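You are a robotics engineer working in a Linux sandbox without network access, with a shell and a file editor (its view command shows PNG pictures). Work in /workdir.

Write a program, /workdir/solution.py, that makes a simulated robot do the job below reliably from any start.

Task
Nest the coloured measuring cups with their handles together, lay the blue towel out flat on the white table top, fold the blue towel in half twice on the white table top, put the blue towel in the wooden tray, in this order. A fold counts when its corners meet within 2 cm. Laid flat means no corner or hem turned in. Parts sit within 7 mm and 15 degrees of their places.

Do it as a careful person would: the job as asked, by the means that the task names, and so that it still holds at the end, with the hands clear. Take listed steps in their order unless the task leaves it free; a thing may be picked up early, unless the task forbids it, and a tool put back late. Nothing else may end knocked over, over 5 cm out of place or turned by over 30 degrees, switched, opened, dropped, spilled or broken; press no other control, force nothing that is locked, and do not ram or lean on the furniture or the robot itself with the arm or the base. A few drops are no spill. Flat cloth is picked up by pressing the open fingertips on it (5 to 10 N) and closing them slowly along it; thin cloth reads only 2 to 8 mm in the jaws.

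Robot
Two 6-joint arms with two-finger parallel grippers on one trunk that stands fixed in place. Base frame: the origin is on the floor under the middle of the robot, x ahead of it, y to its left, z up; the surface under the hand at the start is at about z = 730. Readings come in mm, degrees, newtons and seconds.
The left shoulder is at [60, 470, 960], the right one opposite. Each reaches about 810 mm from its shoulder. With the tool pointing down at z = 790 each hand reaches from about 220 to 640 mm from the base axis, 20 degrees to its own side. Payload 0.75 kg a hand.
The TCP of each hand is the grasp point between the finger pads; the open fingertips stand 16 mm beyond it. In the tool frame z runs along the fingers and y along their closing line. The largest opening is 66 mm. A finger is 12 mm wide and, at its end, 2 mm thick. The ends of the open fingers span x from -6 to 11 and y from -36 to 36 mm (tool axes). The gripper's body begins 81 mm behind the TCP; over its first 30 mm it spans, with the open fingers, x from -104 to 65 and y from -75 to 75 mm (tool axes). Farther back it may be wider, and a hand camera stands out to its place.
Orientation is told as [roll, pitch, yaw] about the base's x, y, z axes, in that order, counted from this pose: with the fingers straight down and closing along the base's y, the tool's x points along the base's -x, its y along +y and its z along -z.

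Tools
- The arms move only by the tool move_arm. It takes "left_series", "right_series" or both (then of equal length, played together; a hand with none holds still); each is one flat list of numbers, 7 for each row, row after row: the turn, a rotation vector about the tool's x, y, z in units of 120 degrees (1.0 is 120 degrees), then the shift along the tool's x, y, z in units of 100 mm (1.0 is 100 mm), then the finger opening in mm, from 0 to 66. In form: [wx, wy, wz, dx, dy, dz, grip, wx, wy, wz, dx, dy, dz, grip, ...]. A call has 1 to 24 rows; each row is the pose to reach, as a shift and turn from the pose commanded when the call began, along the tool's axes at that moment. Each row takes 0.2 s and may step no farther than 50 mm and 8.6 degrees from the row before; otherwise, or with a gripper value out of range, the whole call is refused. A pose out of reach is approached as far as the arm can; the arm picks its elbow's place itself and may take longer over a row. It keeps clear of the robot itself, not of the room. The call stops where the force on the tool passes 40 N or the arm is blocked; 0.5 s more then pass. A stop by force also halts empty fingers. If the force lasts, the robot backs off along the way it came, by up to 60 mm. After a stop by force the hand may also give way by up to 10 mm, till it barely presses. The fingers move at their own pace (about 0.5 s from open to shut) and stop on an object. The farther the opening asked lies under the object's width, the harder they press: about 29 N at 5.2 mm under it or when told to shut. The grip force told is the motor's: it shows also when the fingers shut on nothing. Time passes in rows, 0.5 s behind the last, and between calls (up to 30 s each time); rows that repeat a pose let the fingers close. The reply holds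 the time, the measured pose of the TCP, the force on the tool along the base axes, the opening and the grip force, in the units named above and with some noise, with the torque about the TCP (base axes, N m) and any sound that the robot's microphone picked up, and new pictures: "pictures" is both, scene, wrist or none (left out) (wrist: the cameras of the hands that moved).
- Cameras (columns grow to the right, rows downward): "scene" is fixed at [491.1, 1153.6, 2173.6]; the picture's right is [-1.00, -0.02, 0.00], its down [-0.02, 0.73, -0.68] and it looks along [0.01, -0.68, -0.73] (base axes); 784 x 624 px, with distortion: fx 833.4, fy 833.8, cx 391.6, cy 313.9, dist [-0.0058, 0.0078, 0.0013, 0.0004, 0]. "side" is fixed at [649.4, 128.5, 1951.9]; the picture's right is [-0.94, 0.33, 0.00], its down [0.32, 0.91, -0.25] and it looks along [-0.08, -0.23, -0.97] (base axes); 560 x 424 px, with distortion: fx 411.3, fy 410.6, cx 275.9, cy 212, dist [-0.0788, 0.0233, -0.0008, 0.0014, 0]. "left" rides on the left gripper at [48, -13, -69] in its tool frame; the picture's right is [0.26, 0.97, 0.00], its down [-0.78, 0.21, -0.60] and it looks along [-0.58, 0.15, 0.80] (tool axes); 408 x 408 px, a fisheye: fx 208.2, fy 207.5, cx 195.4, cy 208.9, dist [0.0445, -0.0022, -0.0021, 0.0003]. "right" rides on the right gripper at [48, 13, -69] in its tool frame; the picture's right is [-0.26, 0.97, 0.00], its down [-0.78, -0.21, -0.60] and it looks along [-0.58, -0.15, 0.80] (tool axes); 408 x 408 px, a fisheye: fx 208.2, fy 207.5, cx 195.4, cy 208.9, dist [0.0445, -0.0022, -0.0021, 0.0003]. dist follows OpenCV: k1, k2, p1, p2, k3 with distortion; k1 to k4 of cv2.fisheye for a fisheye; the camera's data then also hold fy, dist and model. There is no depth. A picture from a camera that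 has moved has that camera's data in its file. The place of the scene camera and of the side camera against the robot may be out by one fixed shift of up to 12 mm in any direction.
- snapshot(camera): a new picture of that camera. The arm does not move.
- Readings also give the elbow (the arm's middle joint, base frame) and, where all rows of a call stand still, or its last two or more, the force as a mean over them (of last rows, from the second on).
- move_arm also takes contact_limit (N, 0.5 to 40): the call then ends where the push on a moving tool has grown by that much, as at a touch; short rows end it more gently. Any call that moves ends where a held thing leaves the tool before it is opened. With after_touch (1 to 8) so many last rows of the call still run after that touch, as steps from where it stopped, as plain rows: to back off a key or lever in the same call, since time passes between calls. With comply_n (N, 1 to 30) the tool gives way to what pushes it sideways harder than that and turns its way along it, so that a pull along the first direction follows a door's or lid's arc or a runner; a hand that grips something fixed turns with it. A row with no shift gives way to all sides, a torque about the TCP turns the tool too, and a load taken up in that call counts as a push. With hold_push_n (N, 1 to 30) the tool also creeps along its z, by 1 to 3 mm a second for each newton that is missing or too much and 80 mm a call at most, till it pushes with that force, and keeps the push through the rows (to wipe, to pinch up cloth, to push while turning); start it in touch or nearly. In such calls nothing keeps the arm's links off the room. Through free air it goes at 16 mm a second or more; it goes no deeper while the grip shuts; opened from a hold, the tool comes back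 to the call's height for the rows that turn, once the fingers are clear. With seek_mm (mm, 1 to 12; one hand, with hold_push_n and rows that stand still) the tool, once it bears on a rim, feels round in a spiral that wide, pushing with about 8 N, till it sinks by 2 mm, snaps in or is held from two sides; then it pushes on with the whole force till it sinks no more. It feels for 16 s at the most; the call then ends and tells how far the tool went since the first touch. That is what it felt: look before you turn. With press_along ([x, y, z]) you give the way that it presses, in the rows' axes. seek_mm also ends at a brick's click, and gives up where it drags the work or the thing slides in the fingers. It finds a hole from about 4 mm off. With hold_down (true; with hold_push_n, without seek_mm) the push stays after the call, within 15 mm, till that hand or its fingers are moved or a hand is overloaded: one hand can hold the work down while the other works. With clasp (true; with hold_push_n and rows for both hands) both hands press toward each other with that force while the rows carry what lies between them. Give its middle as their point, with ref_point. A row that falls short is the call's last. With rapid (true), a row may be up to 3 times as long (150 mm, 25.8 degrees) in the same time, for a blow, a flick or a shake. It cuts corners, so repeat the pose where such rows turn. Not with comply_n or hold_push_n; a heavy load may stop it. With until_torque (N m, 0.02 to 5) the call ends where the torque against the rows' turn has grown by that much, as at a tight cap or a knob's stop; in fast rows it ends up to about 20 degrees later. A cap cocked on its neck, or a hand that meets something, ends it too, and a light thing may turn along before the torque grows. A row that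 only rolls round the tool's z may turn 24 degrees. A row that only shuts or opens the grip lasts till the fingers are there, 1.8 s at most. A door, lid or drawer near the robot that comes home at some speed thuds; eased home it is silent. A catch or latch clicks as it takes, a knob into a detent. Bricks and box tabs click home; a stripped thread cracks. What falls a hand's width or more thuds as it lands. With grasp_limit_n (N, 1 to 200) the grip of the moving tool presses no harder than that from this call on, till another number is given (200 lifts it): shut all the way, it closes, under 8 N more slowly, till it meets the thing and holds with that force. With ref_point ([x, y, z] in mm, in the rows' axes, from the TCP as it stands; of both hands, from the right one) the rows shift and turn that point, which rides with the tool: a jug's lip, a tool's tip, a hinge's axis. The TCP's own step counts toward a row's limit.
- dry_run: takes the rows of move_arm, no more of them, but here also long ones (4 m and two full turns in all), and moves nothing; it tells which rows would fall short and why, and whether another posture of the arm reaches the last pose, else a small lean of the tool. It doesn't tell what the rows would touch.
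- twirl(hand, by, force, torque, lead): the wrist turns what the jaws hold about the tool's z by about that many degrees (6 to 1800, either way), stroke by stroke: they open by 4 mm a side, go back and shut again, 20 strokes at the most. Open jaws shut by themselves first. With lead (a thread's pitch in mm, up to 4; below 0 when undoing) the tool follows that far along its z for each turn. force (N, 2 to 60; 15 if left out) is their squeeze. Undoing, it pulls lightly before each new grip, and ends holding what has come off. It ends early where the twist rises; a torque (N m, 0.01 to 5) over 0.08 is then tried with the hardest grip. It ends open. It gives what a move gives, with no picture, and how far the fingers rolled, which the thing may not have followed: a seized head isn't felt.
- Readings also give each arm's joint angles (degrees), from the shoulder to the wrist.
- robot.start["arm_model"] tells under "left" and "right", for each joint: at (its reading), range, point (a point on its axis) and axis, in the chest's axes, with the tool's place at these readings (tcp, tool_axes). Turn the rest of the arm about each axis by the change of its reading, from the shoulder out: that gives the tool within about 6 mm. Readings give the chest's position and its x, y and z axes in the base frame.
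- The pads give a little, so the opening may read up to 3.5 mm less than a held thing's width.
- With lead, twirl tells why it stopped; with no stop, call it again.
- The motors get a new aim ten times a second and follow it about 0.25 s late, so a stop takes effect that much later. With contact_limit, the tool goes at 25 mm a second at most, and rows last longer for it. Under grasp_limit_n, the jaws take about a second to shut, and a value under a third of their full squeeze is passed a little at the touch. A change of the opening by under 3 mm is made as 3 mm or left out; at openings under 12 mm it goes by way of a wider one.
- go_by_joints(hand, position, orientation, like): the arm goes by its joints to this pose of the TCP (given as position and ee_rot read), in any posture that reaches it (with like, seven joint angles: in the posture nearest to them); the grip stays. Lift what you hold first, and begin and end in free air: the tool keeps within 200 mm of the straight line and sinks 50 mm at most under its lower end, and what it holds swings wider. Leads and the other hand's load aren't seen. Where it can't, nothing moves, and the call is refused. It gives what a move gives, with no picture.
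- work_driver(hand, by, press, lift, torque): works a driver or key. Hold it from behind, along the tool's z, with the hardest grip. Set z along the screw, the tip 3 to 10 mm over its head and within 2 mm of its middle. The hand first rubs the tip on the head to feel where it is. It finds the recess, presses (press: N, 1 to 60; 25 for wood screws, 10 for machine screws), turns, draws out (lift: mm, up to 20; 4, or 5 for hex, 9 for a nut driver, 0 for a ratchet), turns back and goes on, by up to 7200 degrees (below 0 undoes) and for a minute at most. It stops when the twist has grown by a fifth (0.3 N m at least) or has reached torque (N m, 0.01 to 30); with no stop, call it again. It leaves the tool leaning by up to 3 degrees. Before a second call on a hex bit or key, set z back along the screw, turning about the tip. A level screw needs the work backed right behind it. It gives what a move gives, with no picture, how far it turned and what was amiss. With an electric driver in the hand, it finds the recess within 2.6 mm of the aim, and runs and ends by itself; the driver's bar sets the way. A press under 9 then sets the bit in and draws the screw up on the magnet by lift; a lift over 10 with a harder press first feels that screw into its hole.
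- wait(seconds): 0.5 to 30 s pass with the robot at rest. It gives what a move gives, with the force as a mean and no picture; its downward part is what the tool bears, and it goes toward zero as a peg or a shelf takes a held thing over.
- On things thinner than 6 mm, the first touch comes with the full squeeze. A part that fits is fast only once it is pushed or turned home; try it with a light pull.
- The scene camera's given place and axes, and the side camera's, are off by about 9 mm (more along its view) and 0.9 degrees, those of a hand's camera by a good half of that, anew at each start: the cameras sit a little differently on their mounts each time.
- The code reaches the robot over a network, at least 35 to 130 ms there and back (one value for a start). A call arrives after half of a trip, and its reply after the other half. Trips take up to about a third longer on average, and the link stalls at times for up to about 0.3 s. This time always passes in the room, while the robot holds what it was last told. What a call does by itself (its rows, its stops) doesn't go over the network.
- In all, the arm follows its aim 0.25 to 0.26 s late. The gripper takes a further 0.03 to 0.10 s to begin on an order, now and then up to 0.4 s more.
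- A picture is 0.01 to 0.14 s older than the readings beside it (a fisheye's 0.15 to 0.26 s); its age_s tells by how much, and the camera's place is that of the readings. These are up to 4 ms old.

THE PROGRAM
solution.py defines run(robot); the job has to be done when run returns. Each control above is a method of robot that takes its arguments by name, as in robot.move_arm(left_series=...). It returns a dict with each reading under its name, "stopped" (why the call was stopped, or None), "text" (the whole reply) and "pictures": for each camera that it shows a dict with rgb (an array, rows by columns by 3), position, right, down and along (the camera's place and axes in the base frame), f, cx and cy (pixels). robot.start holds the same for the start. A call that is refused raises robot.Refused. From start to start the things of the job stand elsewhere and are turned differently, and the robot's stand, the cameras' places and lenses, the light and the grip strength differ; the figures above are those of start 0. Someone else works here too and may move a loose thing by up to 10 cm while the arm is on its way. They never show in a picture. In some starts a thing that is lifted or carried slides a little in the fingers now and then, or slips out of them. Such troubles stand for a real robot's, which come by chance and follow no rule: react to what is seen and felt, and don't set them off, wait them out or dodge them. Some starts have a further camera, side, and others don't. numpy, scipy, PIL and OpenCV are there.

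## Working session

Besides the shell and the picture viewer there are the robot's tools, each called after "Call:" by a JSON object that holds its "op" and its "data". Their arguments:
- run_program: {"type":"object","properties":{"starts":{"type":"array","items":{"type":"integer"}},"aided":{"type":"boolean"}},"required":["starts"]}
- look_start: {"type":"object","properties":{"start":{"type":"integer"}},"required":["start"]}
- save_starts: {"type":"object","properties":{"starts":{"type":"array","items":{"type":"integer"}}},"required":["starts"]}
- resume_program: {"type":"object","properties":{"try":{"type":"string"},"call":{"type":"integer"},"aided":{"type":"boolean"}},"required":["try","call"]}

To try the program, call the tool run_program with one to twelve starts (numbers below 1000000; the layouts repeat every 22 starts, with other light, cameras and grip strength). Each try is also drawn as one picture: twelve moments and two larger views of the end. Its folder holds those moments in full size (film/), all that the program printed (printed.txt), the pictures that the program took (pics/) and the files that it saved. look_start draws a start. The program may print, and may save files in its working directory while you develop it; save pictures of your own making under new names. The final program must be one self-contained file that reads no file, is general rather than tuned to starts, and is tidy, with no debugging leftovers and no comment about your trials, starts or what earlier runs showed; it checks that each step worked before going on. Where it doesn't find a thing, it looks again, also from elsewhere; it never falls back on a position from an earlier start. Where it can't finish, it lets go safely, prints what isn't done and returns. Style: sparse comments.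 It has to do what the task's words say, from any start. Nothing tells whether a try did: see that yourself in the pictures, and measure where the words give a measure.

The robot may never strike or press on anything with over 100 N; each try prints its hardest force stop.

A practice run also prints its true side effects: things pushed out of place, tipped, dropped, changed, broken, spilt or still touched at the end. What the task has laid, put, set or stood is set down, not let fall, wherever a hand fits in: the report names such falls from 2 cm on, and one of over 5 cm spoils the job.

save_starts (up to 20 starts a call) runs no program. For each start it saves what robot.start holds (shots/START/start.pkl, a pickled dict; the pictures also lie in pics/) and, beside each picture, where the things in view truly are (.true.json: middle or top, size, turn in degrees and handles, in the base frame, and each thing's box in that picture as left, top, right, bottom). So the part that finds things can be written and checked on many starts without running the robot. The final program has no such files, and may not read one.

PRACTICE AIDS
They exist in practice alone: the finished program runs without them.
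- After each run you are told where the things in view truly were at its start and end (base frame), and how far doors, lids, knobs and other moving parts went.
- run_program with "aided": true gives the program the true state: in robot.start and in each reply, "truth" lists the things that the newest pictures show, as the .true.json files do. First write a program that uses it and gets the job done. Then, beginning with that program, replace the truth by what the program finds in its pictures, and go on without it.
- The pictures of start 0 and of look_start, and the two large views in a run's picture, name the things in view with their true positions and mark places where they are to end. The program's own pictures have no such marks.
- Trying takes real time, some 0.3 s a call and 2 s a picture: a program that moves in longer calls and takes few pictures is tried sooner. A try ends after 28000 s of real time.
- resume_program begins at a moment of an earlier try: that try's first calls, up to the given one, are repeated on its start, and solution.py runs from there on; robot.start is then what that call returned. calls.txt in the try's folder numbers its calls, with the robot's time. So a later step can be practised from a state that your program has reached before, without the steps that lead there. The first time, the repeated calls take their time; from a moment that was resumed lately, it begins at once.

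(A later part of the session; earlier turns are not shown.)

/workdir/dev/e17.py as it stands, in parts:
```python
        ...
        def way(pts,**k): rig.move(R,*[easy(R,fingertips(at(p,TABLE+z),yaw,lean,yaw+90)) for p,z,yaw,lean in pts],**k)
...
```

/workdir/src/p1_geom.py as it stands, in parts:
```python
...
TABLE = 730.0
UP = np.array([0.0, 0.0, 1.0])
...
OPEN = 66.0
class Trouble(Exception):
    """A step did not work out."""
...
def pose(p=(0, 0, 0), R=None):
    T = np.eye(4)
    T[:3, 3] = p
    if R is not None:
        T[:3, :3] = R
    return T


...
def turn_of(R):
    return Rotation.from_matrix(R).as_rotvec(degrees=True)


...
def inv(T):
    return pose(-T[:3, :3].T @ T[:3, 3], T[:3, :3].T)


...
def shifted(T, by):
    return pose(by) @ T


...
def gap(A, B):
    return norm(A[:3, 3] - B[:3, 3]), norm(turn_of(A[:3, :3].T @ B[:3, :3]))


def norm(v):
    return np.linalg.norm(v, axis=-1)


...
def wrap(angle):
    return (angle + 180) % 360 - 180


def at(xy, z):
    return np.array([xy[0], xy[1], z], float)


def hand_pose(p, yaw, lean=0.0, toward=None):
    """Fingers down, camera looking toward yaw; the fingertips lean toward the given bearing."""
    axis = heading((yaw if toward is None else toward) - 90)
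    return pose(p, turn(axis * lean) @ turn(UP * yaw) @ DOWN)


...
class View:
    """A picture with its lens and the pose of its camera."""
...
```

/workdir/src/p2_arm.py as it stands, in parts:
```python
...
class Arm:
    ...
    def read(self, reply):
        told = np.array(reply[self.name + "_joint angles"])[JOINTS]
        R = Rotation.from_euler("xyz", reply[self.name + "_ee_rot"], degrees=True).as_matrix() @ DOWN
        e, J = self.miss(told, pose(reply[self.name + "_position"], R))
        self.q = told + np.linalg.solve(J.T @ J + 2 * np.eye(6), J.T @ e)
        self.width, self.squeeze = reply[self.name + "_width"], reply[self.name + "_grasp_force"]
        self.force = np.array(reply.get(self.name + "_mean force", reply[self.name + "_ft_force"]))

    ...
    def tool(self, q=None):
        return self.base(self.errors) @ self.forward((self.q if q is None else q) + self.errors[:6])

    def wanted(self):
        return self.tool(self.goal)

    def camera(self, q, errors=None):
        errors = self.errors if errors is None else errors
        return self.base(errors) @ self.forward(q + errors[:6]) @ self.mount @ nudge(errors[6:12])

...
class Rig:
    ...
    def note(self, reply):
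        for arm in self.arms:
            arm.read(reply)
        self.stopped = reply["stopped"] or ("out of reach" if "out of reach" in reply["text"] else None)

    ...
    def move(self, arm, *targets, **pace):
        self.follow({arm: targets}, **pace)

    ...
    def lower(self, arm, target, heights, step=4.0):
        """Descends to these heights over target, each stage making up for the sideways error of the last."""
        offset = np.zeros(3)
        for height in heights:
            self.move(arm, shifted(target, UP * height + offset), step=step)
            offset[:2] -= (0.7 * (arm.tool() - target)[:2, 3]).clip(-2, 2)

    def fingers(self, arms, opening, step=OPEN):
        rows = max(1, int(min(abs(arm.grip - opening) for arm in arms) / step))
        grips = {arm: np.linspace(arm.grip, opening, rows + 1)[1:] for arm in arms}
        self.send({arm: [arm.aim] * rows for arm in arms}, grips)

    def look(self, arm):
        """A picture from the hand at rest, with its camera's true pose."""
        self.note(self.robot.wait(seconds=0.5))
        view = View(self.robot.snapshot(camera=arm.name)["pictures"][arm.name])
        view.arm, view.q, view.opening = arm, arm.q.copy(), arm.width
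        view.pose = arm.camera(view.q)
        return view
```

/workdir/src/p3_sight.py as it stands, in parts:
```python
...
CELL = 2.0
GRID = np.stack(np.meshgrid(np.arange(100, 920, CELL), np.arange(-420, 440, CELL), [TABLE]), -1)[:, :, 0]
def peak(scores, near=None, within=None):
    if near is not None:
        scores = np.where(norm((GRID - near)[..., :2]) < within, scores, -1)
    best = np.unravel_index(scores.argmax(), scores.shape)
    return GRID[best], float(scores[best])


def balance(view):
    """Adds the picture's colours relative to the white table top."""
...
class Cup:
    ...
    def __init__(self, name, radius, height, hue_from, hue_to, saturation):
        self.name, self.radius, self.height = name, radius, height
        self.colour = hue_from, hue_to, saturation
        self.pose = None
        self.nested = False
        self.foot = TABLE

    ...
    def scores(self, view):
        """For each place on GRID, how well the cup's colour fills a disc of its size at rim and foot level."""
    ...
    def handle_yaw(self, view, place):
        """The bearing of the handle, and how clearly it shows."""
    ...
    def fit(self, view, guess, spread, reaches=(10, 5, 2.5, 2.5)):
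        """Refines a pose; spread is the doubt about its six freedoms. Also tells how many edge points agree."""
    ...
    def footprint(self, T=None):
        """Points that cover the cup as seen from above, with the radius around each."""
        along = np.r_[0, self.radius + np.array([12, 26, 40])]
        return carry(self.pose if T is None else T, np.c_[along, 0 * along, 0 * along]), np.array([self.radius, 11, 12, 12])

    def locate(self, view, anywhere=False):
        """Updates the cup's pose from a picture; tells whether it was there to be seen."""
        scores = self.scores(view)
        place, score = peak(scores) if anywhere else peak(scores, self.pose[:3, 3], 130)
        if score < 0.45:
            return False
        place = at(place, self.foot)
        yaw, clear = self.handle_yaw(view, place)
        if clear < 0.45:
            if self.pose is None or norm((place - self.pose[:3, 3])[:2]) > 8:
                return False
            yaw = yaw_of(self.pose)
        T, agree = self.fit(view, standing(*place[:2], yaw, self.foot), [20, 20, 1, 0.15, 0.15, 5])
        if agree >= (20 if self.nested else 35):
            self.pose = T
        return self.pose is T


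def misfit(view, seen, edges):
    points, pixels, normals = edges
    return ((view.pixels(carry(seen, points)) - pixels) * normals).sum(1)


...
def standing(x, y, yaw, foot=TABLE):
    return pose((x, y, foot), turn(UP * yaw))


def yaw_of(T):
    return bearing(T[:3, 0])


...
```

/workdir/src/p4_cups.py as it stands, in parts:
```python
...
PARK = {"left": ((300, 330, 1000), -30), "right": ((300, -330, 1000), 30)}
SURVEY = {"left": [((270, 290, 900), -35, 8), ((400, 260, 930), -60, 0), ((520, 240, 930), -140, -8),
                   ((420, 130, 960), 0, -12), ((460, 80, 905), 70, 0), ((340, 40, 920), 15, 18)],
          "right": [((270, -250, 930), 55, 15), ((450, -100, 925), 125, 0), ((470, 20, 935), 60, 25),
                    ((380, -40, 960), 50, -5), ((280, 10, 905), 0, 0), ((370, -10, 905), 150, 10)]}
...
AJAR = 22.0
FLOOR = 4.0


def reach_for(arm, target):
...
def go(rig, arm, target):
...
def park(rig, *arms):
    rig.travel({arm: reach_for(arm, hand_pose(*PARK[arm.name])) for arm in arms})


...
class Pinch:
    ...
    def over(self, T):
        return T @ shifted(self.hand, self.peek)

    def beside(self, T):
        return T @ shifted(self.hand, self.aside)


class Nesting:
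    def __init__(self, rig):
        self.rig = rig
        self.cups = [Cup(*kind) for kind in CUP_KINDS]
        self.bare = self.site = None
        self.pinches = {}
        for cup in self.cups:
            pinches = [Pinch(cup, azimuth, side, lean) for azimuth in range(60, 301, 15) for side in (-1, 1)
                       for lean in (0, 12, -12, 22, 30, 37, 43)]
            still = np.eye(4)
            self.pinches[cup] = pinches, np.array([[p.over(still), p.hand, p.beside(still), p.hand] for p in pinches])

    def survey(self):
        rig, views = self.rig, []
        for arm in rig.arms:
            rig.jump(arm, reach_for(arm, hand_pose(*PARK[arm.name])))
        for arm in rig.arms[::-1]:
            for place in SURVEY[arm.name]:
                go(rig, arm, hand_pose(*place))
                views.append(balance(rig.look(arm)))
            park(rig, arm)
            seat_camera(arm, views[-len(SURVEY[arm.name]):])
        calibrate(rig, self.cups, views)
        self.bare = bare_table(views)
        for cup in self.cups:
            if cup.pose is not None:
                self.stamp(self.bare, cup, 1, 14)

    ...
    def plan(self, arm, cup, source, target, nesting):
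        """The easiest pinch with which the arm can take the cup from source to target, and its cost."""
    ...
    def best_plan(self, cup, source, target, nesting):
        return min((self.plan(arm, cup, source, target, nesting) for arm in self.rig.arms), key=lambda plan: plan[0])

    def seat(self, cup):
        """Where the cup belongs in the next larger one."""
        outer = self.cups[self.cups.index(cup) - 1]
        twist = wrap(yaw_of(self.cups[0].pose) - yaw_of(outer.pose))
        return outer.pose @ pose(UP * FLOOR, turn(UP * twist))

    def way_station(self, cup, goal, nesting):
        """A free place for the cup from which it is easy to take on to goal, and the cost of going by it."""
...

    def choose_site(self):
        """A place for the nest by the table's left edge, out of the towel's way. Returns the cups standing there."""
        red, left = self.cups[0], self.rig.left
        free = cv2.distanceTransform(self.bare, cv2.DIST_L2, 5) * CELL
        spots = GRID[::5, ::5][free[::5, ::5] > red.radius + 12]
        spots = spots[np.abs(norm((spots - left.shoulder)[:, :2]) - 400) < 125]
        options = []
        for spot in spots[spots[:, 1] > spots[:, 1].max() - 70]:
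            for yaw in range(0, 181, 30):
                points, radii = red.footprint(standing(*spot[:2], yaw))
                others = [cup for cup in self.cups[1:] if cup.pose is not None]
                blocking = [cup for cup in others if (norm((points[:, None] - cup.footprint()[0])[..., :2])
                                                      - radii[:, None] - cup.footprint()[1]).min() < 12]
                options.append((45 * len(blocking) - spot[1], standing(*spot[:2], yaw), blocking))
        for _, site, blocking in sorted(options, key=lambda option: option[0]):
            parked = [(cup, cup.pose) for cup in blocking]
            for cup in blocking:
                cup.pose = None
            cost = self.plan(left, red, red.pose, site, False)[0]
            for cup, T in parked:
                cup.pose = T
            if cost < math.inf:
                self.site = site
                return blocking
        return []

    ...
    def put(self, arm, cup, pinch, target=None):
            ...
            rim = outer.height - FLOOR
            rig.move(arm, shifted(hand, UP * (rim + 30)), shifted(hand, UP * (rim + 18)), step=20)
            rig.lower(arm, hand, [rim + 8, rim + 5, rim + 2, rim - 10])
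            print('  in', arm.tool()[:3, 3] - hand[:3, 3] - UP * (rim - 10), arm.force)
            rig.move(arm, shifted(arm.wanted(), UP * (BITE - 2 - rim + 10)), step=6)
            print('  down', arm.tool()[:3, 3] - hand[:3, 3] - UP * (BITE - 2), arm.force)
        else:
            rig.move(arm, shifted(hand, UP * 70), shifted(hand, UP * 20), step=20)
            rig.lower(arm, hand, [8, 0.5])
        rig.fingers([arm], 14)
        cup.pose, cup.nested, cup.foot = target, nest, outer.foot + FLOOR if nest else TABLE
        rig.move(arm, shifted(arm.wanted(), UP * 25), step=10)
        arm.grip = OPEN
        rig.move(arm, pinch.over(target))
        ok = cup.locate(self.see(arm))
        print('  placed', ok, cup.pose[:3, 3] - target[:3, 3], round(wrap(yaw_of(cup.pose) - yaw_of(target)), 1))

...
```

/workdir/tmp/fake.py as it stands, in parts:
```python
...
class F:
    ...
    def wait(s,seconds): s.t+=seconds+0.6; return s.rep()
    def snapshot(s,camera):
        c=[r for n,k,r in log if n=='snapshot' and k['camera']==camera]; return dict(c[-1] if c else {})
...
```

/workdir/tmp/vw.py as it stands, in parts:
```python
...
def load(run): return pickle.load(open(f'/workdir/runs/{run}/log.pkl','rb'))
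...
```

```bash
cd /workdir; python3 - <<'E'
import json,glob
for s in range(22):
    for f in glob.glob(f'/workdir/shots/{s}/pics/*.true.json'):
        t=json.load(open(f)); t=t['things'] if isinstance(t,dict) else t
        o=[x for x in t if 'table' in x['name']]
        if o: p=o[0].get('top',o[0].get('centre')); print(s,(p[0]-340,p[1]+490),end='; '); break
E
python3 - <<'E'
import re
p='/workdir/src/p3_sight.py'; s=open(p).read()
a=s.index('    def locate(self, view, anywhere=False):'); b=s.index('def misfit(')
s=s[:a]+'''    def track(self, view, guess):
        """Takes on the pose that fits near the guess, if there is one."""
        guess = standing(*guess[:2, 3], yaw_of(guess), self.foot)
        T, agree = self.fit(view, guess, [20, 20, 1, 0.15, 0.15, 5])
        if agree >= (20 if self.nested else 35):
            self.pose = T
        return self.pose is T

    def locate(self, view, within=140):
        """Updates the cup's pose from a picture; tells whether it was there to be seen."""
        known = self.pose
        place, score = peak(self.scores(view), None if known is None else known[:3, 3], within)
        if score > 0.45:
            yaw, clear = self.handle_yaw(view, at(place, self.foot))
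            if clear > 0.45 and self.track(view, standing(*place[:2], yaw)):
                return True
        return known is not None and self.track(view, known)


'''+s[b:]
open(p,'w').write(s)
p='/workdir/src/p2_arm.py'; s=open(p).read()
a=s.index('    def look(self, arm):')
s=s[:a]+'''    def look(self, *arms):
        """Pictures from the hands at rest, with their cameras' true poses."""
        self.note(self.robot.wait(seconds=0.5))
        views = [View(self.robot.snapshot(camera=arm.name)["pictures"][arm.name]) for arm in arms]
        for view, arm in zip(views, arms):
            view.arm, view.q, view.opening, view.pose = arm, arm.q.copy(), arm.width, arm.camera(arm.q)
        return [balance(view) for view in views]
'''
s=s.replace('''    def camera(self, q, errors=None):''','''    def holds(self):
        return self.grip == 0 and self.width > 0.8

    def camera(self, q, errors=None):''')
open(p,'w').write(s)
p='/workdir/src/p4_cups.py'; s=open(p).read()
s=s.replace('views.append(balance(rig.look(arm)))','views += rig.look(arm)')
s=s.replace('FLOOR = 4.0\n','FLOOR = 4.0\nDROP = 10.0\n')
s=s.replace('self.bare = self.site = None','self.bare = self.site = self.moving = None\n        self.settled = False')
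a=s.index('    def choose_site(self):')
s=s[:a]+'''    def in_the_way(self, site):
        """The cups that stand where the largest one would."""
        points, radii = self.cups[0].footprint(site)
        return [cup for cup in self.cups[1:] if (norm((points[:, None] - cup.footprint()[0])[..., :2])
                                                 - radii[:, None] - cup.footprint()[1]).min() < 12]

    def choose_site(self):
        """A place for the nest by the table's left edge, out of the towel's way."""
        red, left = self.cups[0], self.rig.left
        free = cv2.distanceTransform(self.bare, cv2.DIST_L2, 5) * CELL
        spots = GRID[::5, ::5][free[::5, ::5] > red.radius + 12]
        spots = spots[norm((spots - left.shoulder)[:, :2]) < 550]
        sites = [standing(*spot[:2], yaw) for spot in spots[spots[:, 1] > spots[:, 1].max() - 40]
                 for yaw in range(0, 181, 30)]
        sites.sort(key=lambda site: 20 * len(self.in_the_way(site)) - site[1, 3] - 0.3 * site[0, 3])
        for site in sites[:150]:
            parked = [(cup, cup.pose) for cup in self.in_the_way(site)]
            for cup, _ in parked:
                cup.pose = None
            cost = self.plan(left, red, red.pose, site, False)[0]
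            for cup, T in parked:
                cup.pose = T
            if cost < math.inf:
                return site
        return None

    def stack(self):
        return [cup for cup in self.cups if cup.nested or cup is self.cups[0]]

    def see_nest(self, view):
        """Updates the poses of the nested cups; tells whether the innermost was seen."""
        *outer, top = self.stack()
        before = top.pose
        if not top.locate(view):
            return False
        moved = gap(before, top.pose)[0] > 10
        for cup in outer:
            cup.pose = top.pose @ inv(before) @ cup.pose if moved else cup.pose
            cup.track(view, cup.pose)
        return True

    def search(self, seen, name):
        """Looks from the survey's places in turn until seen accepts a picture."""
        rig = self.rig
        for arm in rig.arms:
            arm.grip = OPEN
            park(rig, *rig.arms)
            for place in SURVEY[arm.name]:
                go(rig, arm, hand_pose(*place))
                if seen(rig.look(arm)[0]):
                    return
        raise Trouble(f"the {name} is not to be seen")

    def pick(self, arm, cup, pinch):
        """Takes the cup by its wall and lifts it."""
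        rig = self.rig
        arm.grip = AJAR
        grasp = cup.pose @ pinch.hand
        rig.move(arm, shifted(grasp, UP * 45), shifted(grasp, UP * 25))
        self.moving = arm, cup, grasp
        rig.lower(arm, grasp, [14, -0.5], step=7)
        if (arm.tool() - grasp)[2, 3] > 5:
            raise Trouble(f"the fingers did not get round the {cup.name} cup's wall")
        rig.fingers([arm], 0, 7)
        if not arm.holds() or arm.width > 6:
            raise Trouble(f"missed the {cup.name} cup")
        rig.move(arm, shifted(grasp, UP * 15), shifted(grasp, UP * 75), step=20)

    def in_hand(self, arm, cup, view, held):
        """The cup's pose in the tool's frame."""
        T, agree = cup.fit(view, arm.tool() @ held, [2, 2, 2, 2, 2, 4], (16, 8, 4, 2.5, 2.5))
        d = inv(arm.tool()) @ T  # DEBUG
        print('  held', agree, d[:3, 3] - held[:3, 3], turn_of(d[:3, :3] @ held[:3, :3].T), arm.width)  # DEBUG
        if agree < 12 or not arm.holds():
            raise Trouble(f"the {cup.name} cup is not in the hand")
        return inv(arm.tool()) @ T

    def set_down(self, arm, cup, pinch, target):
        rig = self.rig
        go(rig, arm, pinch.beside(target))
        hand = target @ inv(self.in_hand(arm, cup, rig.look(arm)[0], inv(pinch.hand)))
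        rig.move(arm, shifted(hand, UP * 70), shifted(hand, UP * 20), step=20)
        rig.lower(arm, hand, [8, 0.5])
        cup.pose = target

    def insert(self, arm, cup, pinch):
        """Lowers the held cup into the innermost one and moves both onto the axis of the largest."""
        rig, red, outer = self.rig, self.cups[0], self.stack()[-1]
        go(rig, arm, pinch.beside(self.seat(cup)))
        view = rig.look(arm)[0]
        held = self.in_hand(arm, cup, view, inv(pinch.hand))
        before = outer.pose
        if not self.see_nest(view):
            self.astray = outer
            raise Trouble("the nest is not in its place")
        print('  outer', outer.pose[:3, 3] - before[:3, 3], outer.pose[:3, 3] - red.pose[:3, 3], round(yaw_of(outer.pose)))  # DEBUG
        target = self.seat(cup)
        hand, rim = target @ inv(held), outer.height - FLOOR
        rig.move(arm, shifted(hand, UP * (rim + 30)), shifted(hand, UP * (rim + 18)), step=20)
        rig.lower(arm, hand, [rim + 8, rim + 5, rim + 2, rim - 10])
        print('  in', arm.tool()[:3, 3] - hand[:3, 3] - UP * (rim - 10), arm.force)  # DEBUG
        if (arm.tool() - hand)[2, 3] > rim - 5:
            raise Trouble(f"the {cup.name} cup caught on the rim")
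        aside = at((red.pose - target)[:2, 3].clip(-7, 7), 0)
        rig.move(arm, shifted(arm.wanted(), UP * (DROP + 16 - rim)), shifted(arm.wanted(), UP * (DROP + 10 - rim) + aside), step=6)
        print('  down', arm.tool()[:3, 3] - hand[:3, 3] - UP * DROP - aside, arm.force)  # DEBUG
        cup.pose, cup.nested, cup.foot = shifted(target, aside), True, outer.foot + FLOOR

    def release(self, arm):
        rig = self.rig
        self.moving = None
        rig.fingers([arm], 14)
        rig.move(arm, shifted(arm.wanted(), UP * 25), step=10)
        arm.grip = OPEN

    def transfer(self, cup, target=None):
        """Takes the cup to target, or into the nest. Tells whether it did; it does not if the cup has moved."""
        rig = self.rig
        _, arm, pinch = self.best_plan(cup, cup.pose, self.seat(cup) if target is None else target, target is None)
        if pinch is None:
            raise Trouble(f"there is no way to take the {cup.name} cup")
        other = rig.left if arm is rig.right else rig.right
        if gap(other.wanted(), hand_pose(*PARK[other.name]))[0] > 5:
            park(rig, other)
        arm.grip = OPEN
        go(rig, arm, pinch.over(cup.pose))
        before = cup.pose
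        if not cup.locate(rig.look(arm)[0]):
            self.astray = cup
            raise Trouble(f"the {cup.name} cup is not in its place")
        print(cup.name, arm.name, pinch.lean, cup.pose[:3, 3] - before[:3, 3], 'nest' if target is None else target[:2, 3])  # DEBUG
        if max(gap(before, cup.pose)) > 10:
            return False
        self.pick(arm, cup, pinch)
        if target is None:
            self.insert(arm, cup, pinch)
        else:
            self.set_down(arm, cup, pinch, target)
        self.release(arm)
        rig.move(arm, pinch.over(cup.pose))
        view = rig.look(arm)[0]
        before = cup.pose  # DEBUG
        if not (self.see_nest(view) if cup.nested else cup.locate(view)):
            self.astray = cup
            raise Trouble(f"the {cup.name} cup is not where it was put")
        print('  placed', cup.pose[:3, 3] - before[:3, 3], round(wrap(yaw_of(cup.pose) - yaw_of(before)), 1), [round(norm((c.pose - self.cups[0].pose)[:2, 3]), 1) for c in self.stack()[1:]])  # DEBUG
        return True

    def advance(self):
        """Takes the next step."""
        red = self.cups[0]
        lost = self.astray or next((cup for cup in self.cups if cup.pose is None), None)
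        if lost:
            self.astray = None
            self.search(self.see_nest if lost in self.stack()[1:] else lambda view: lost.locate(view, 1000), lost.name + " cup")
        elif not self.settled:
            self.site = self.choose_site() if self.site is None else self.site
            blocking = [] if self.site is None else self.in_the_way(self.site)
            if blocking:
                self.transfer(blocking[0], self.way_station(blocking[0], self.site, True)[1])
            elif self.site is None or self.transfer(red, self.site):
                self.settled, self.site = True, None
        else:
            cup = self.cups[len(self.stack())]
            direct = self.best_plan(cup, cup.pose, self.seat(cup), True)[0]
            cost, station = self.way_station(cup, self.seat(cup), True) if direct > 18 else (math.inf, None)
            self.transfer(cup, station if cost < direct + 3 and cup not in self.staged else None) 
            self.staged.add(cup) if cost < math.inf and direct < math.inf else None

    def let_go(self):
        """Puts back a cup that is still in the hand, and lifts the hands clear."""
        rig = self.rig
        if self.moving:
            arm, cup, grasp = self.moving
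            if arm.holds() and gap(arm.wanted(), grasp)[0] > 12:
                rig.move(arm, shifted(arm.wanted(), UP * max(0, (grasp - arm.wanted())[2, 3] + 95)), step=20)
                go(rig, arm, shifted(grasp, UP * 95))
                rig.move(arm, shifted(grasp, UP * 20), step=20)
                rig.lower(arm, grasp, [8, 1])
            self.release(arm)
        for arm in rig.arms:
            if arm.wanted()[2, 3] < TABLE + 130:
                rig.move(arm, shifted(arm.wanted(), UP * 60))

    def nest(self):
        for _ in range(40):
            if len(self.stack()) == len(self.cups) and not self.astray:
                return
            try:
                self.advance()
            except Trouble as trouble:
                print(trouble)
                self.let_go()
        raise Trouble("the cups are not nested")
'''
s=s.replace('''            self.transfer(cup, station if cost < direct + 3 and cup not in self.staged else None) 
            self.staged.add(cup) if cost < math.inf and direct < math.inf else None
''','''            self.transfer(cup, station if cost < direct + 3 else None)
''').replace("if direct > 18 else (math.inf, None)","if direct > limit else (math.inf, None)").replace('''            cost, station = self.way_station(cup, self.seat(cup), True) if''','''            limit = 60 if cup.shifted else 18
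            cost, station = self.way_station(cup, self.seat(cup), True) if''').replace('''        rig.lower(arm, hand, [8, 0.5])
        cup.pose = target
''','''        rig.lower(arm, hand, [8, 0.5])
        cup.pose, cup.shifted = target, True
''').replace('self.bare = self.site = self.moving = None','self.bare = self.site = self.moving = self.astray = None')
open(p,'w').write(s)
p='/workdir/src/p3_sight.py'; s=open(p).read()
s=s.replace("        self.nested = False\n        self.foot","        self.nested = self.shifted = False\n        self.foot")
open(p,'w').write(s)
E
```

```text
0 (255.0, 300.0); 1 (205.0, 350.0); 2 (205.0, 350.0); 3 (255.0, 300.0); 4 (205.0, 350.0); 5 (255.0, 300.0); 6 (205.0, 350.0); 7 (205.0, 350.0); 8 (205.0, 350.0); 9 (205.0, 350.0); 10 (205.0, 300.0); 11 (205.0, 350.0); 12 (205.0, 350.0); 13 (255.0, 250.0); 14 (205.0, 350.0); 15 (205.0, 350.0); 16 (155.0, 300.0); 17 (255.0, 300.0); 18 (255.0, 300.0); 19 (205.0, 300.0); 20 (255.0, 300.0); 21 (205.0, 350.0); 
```

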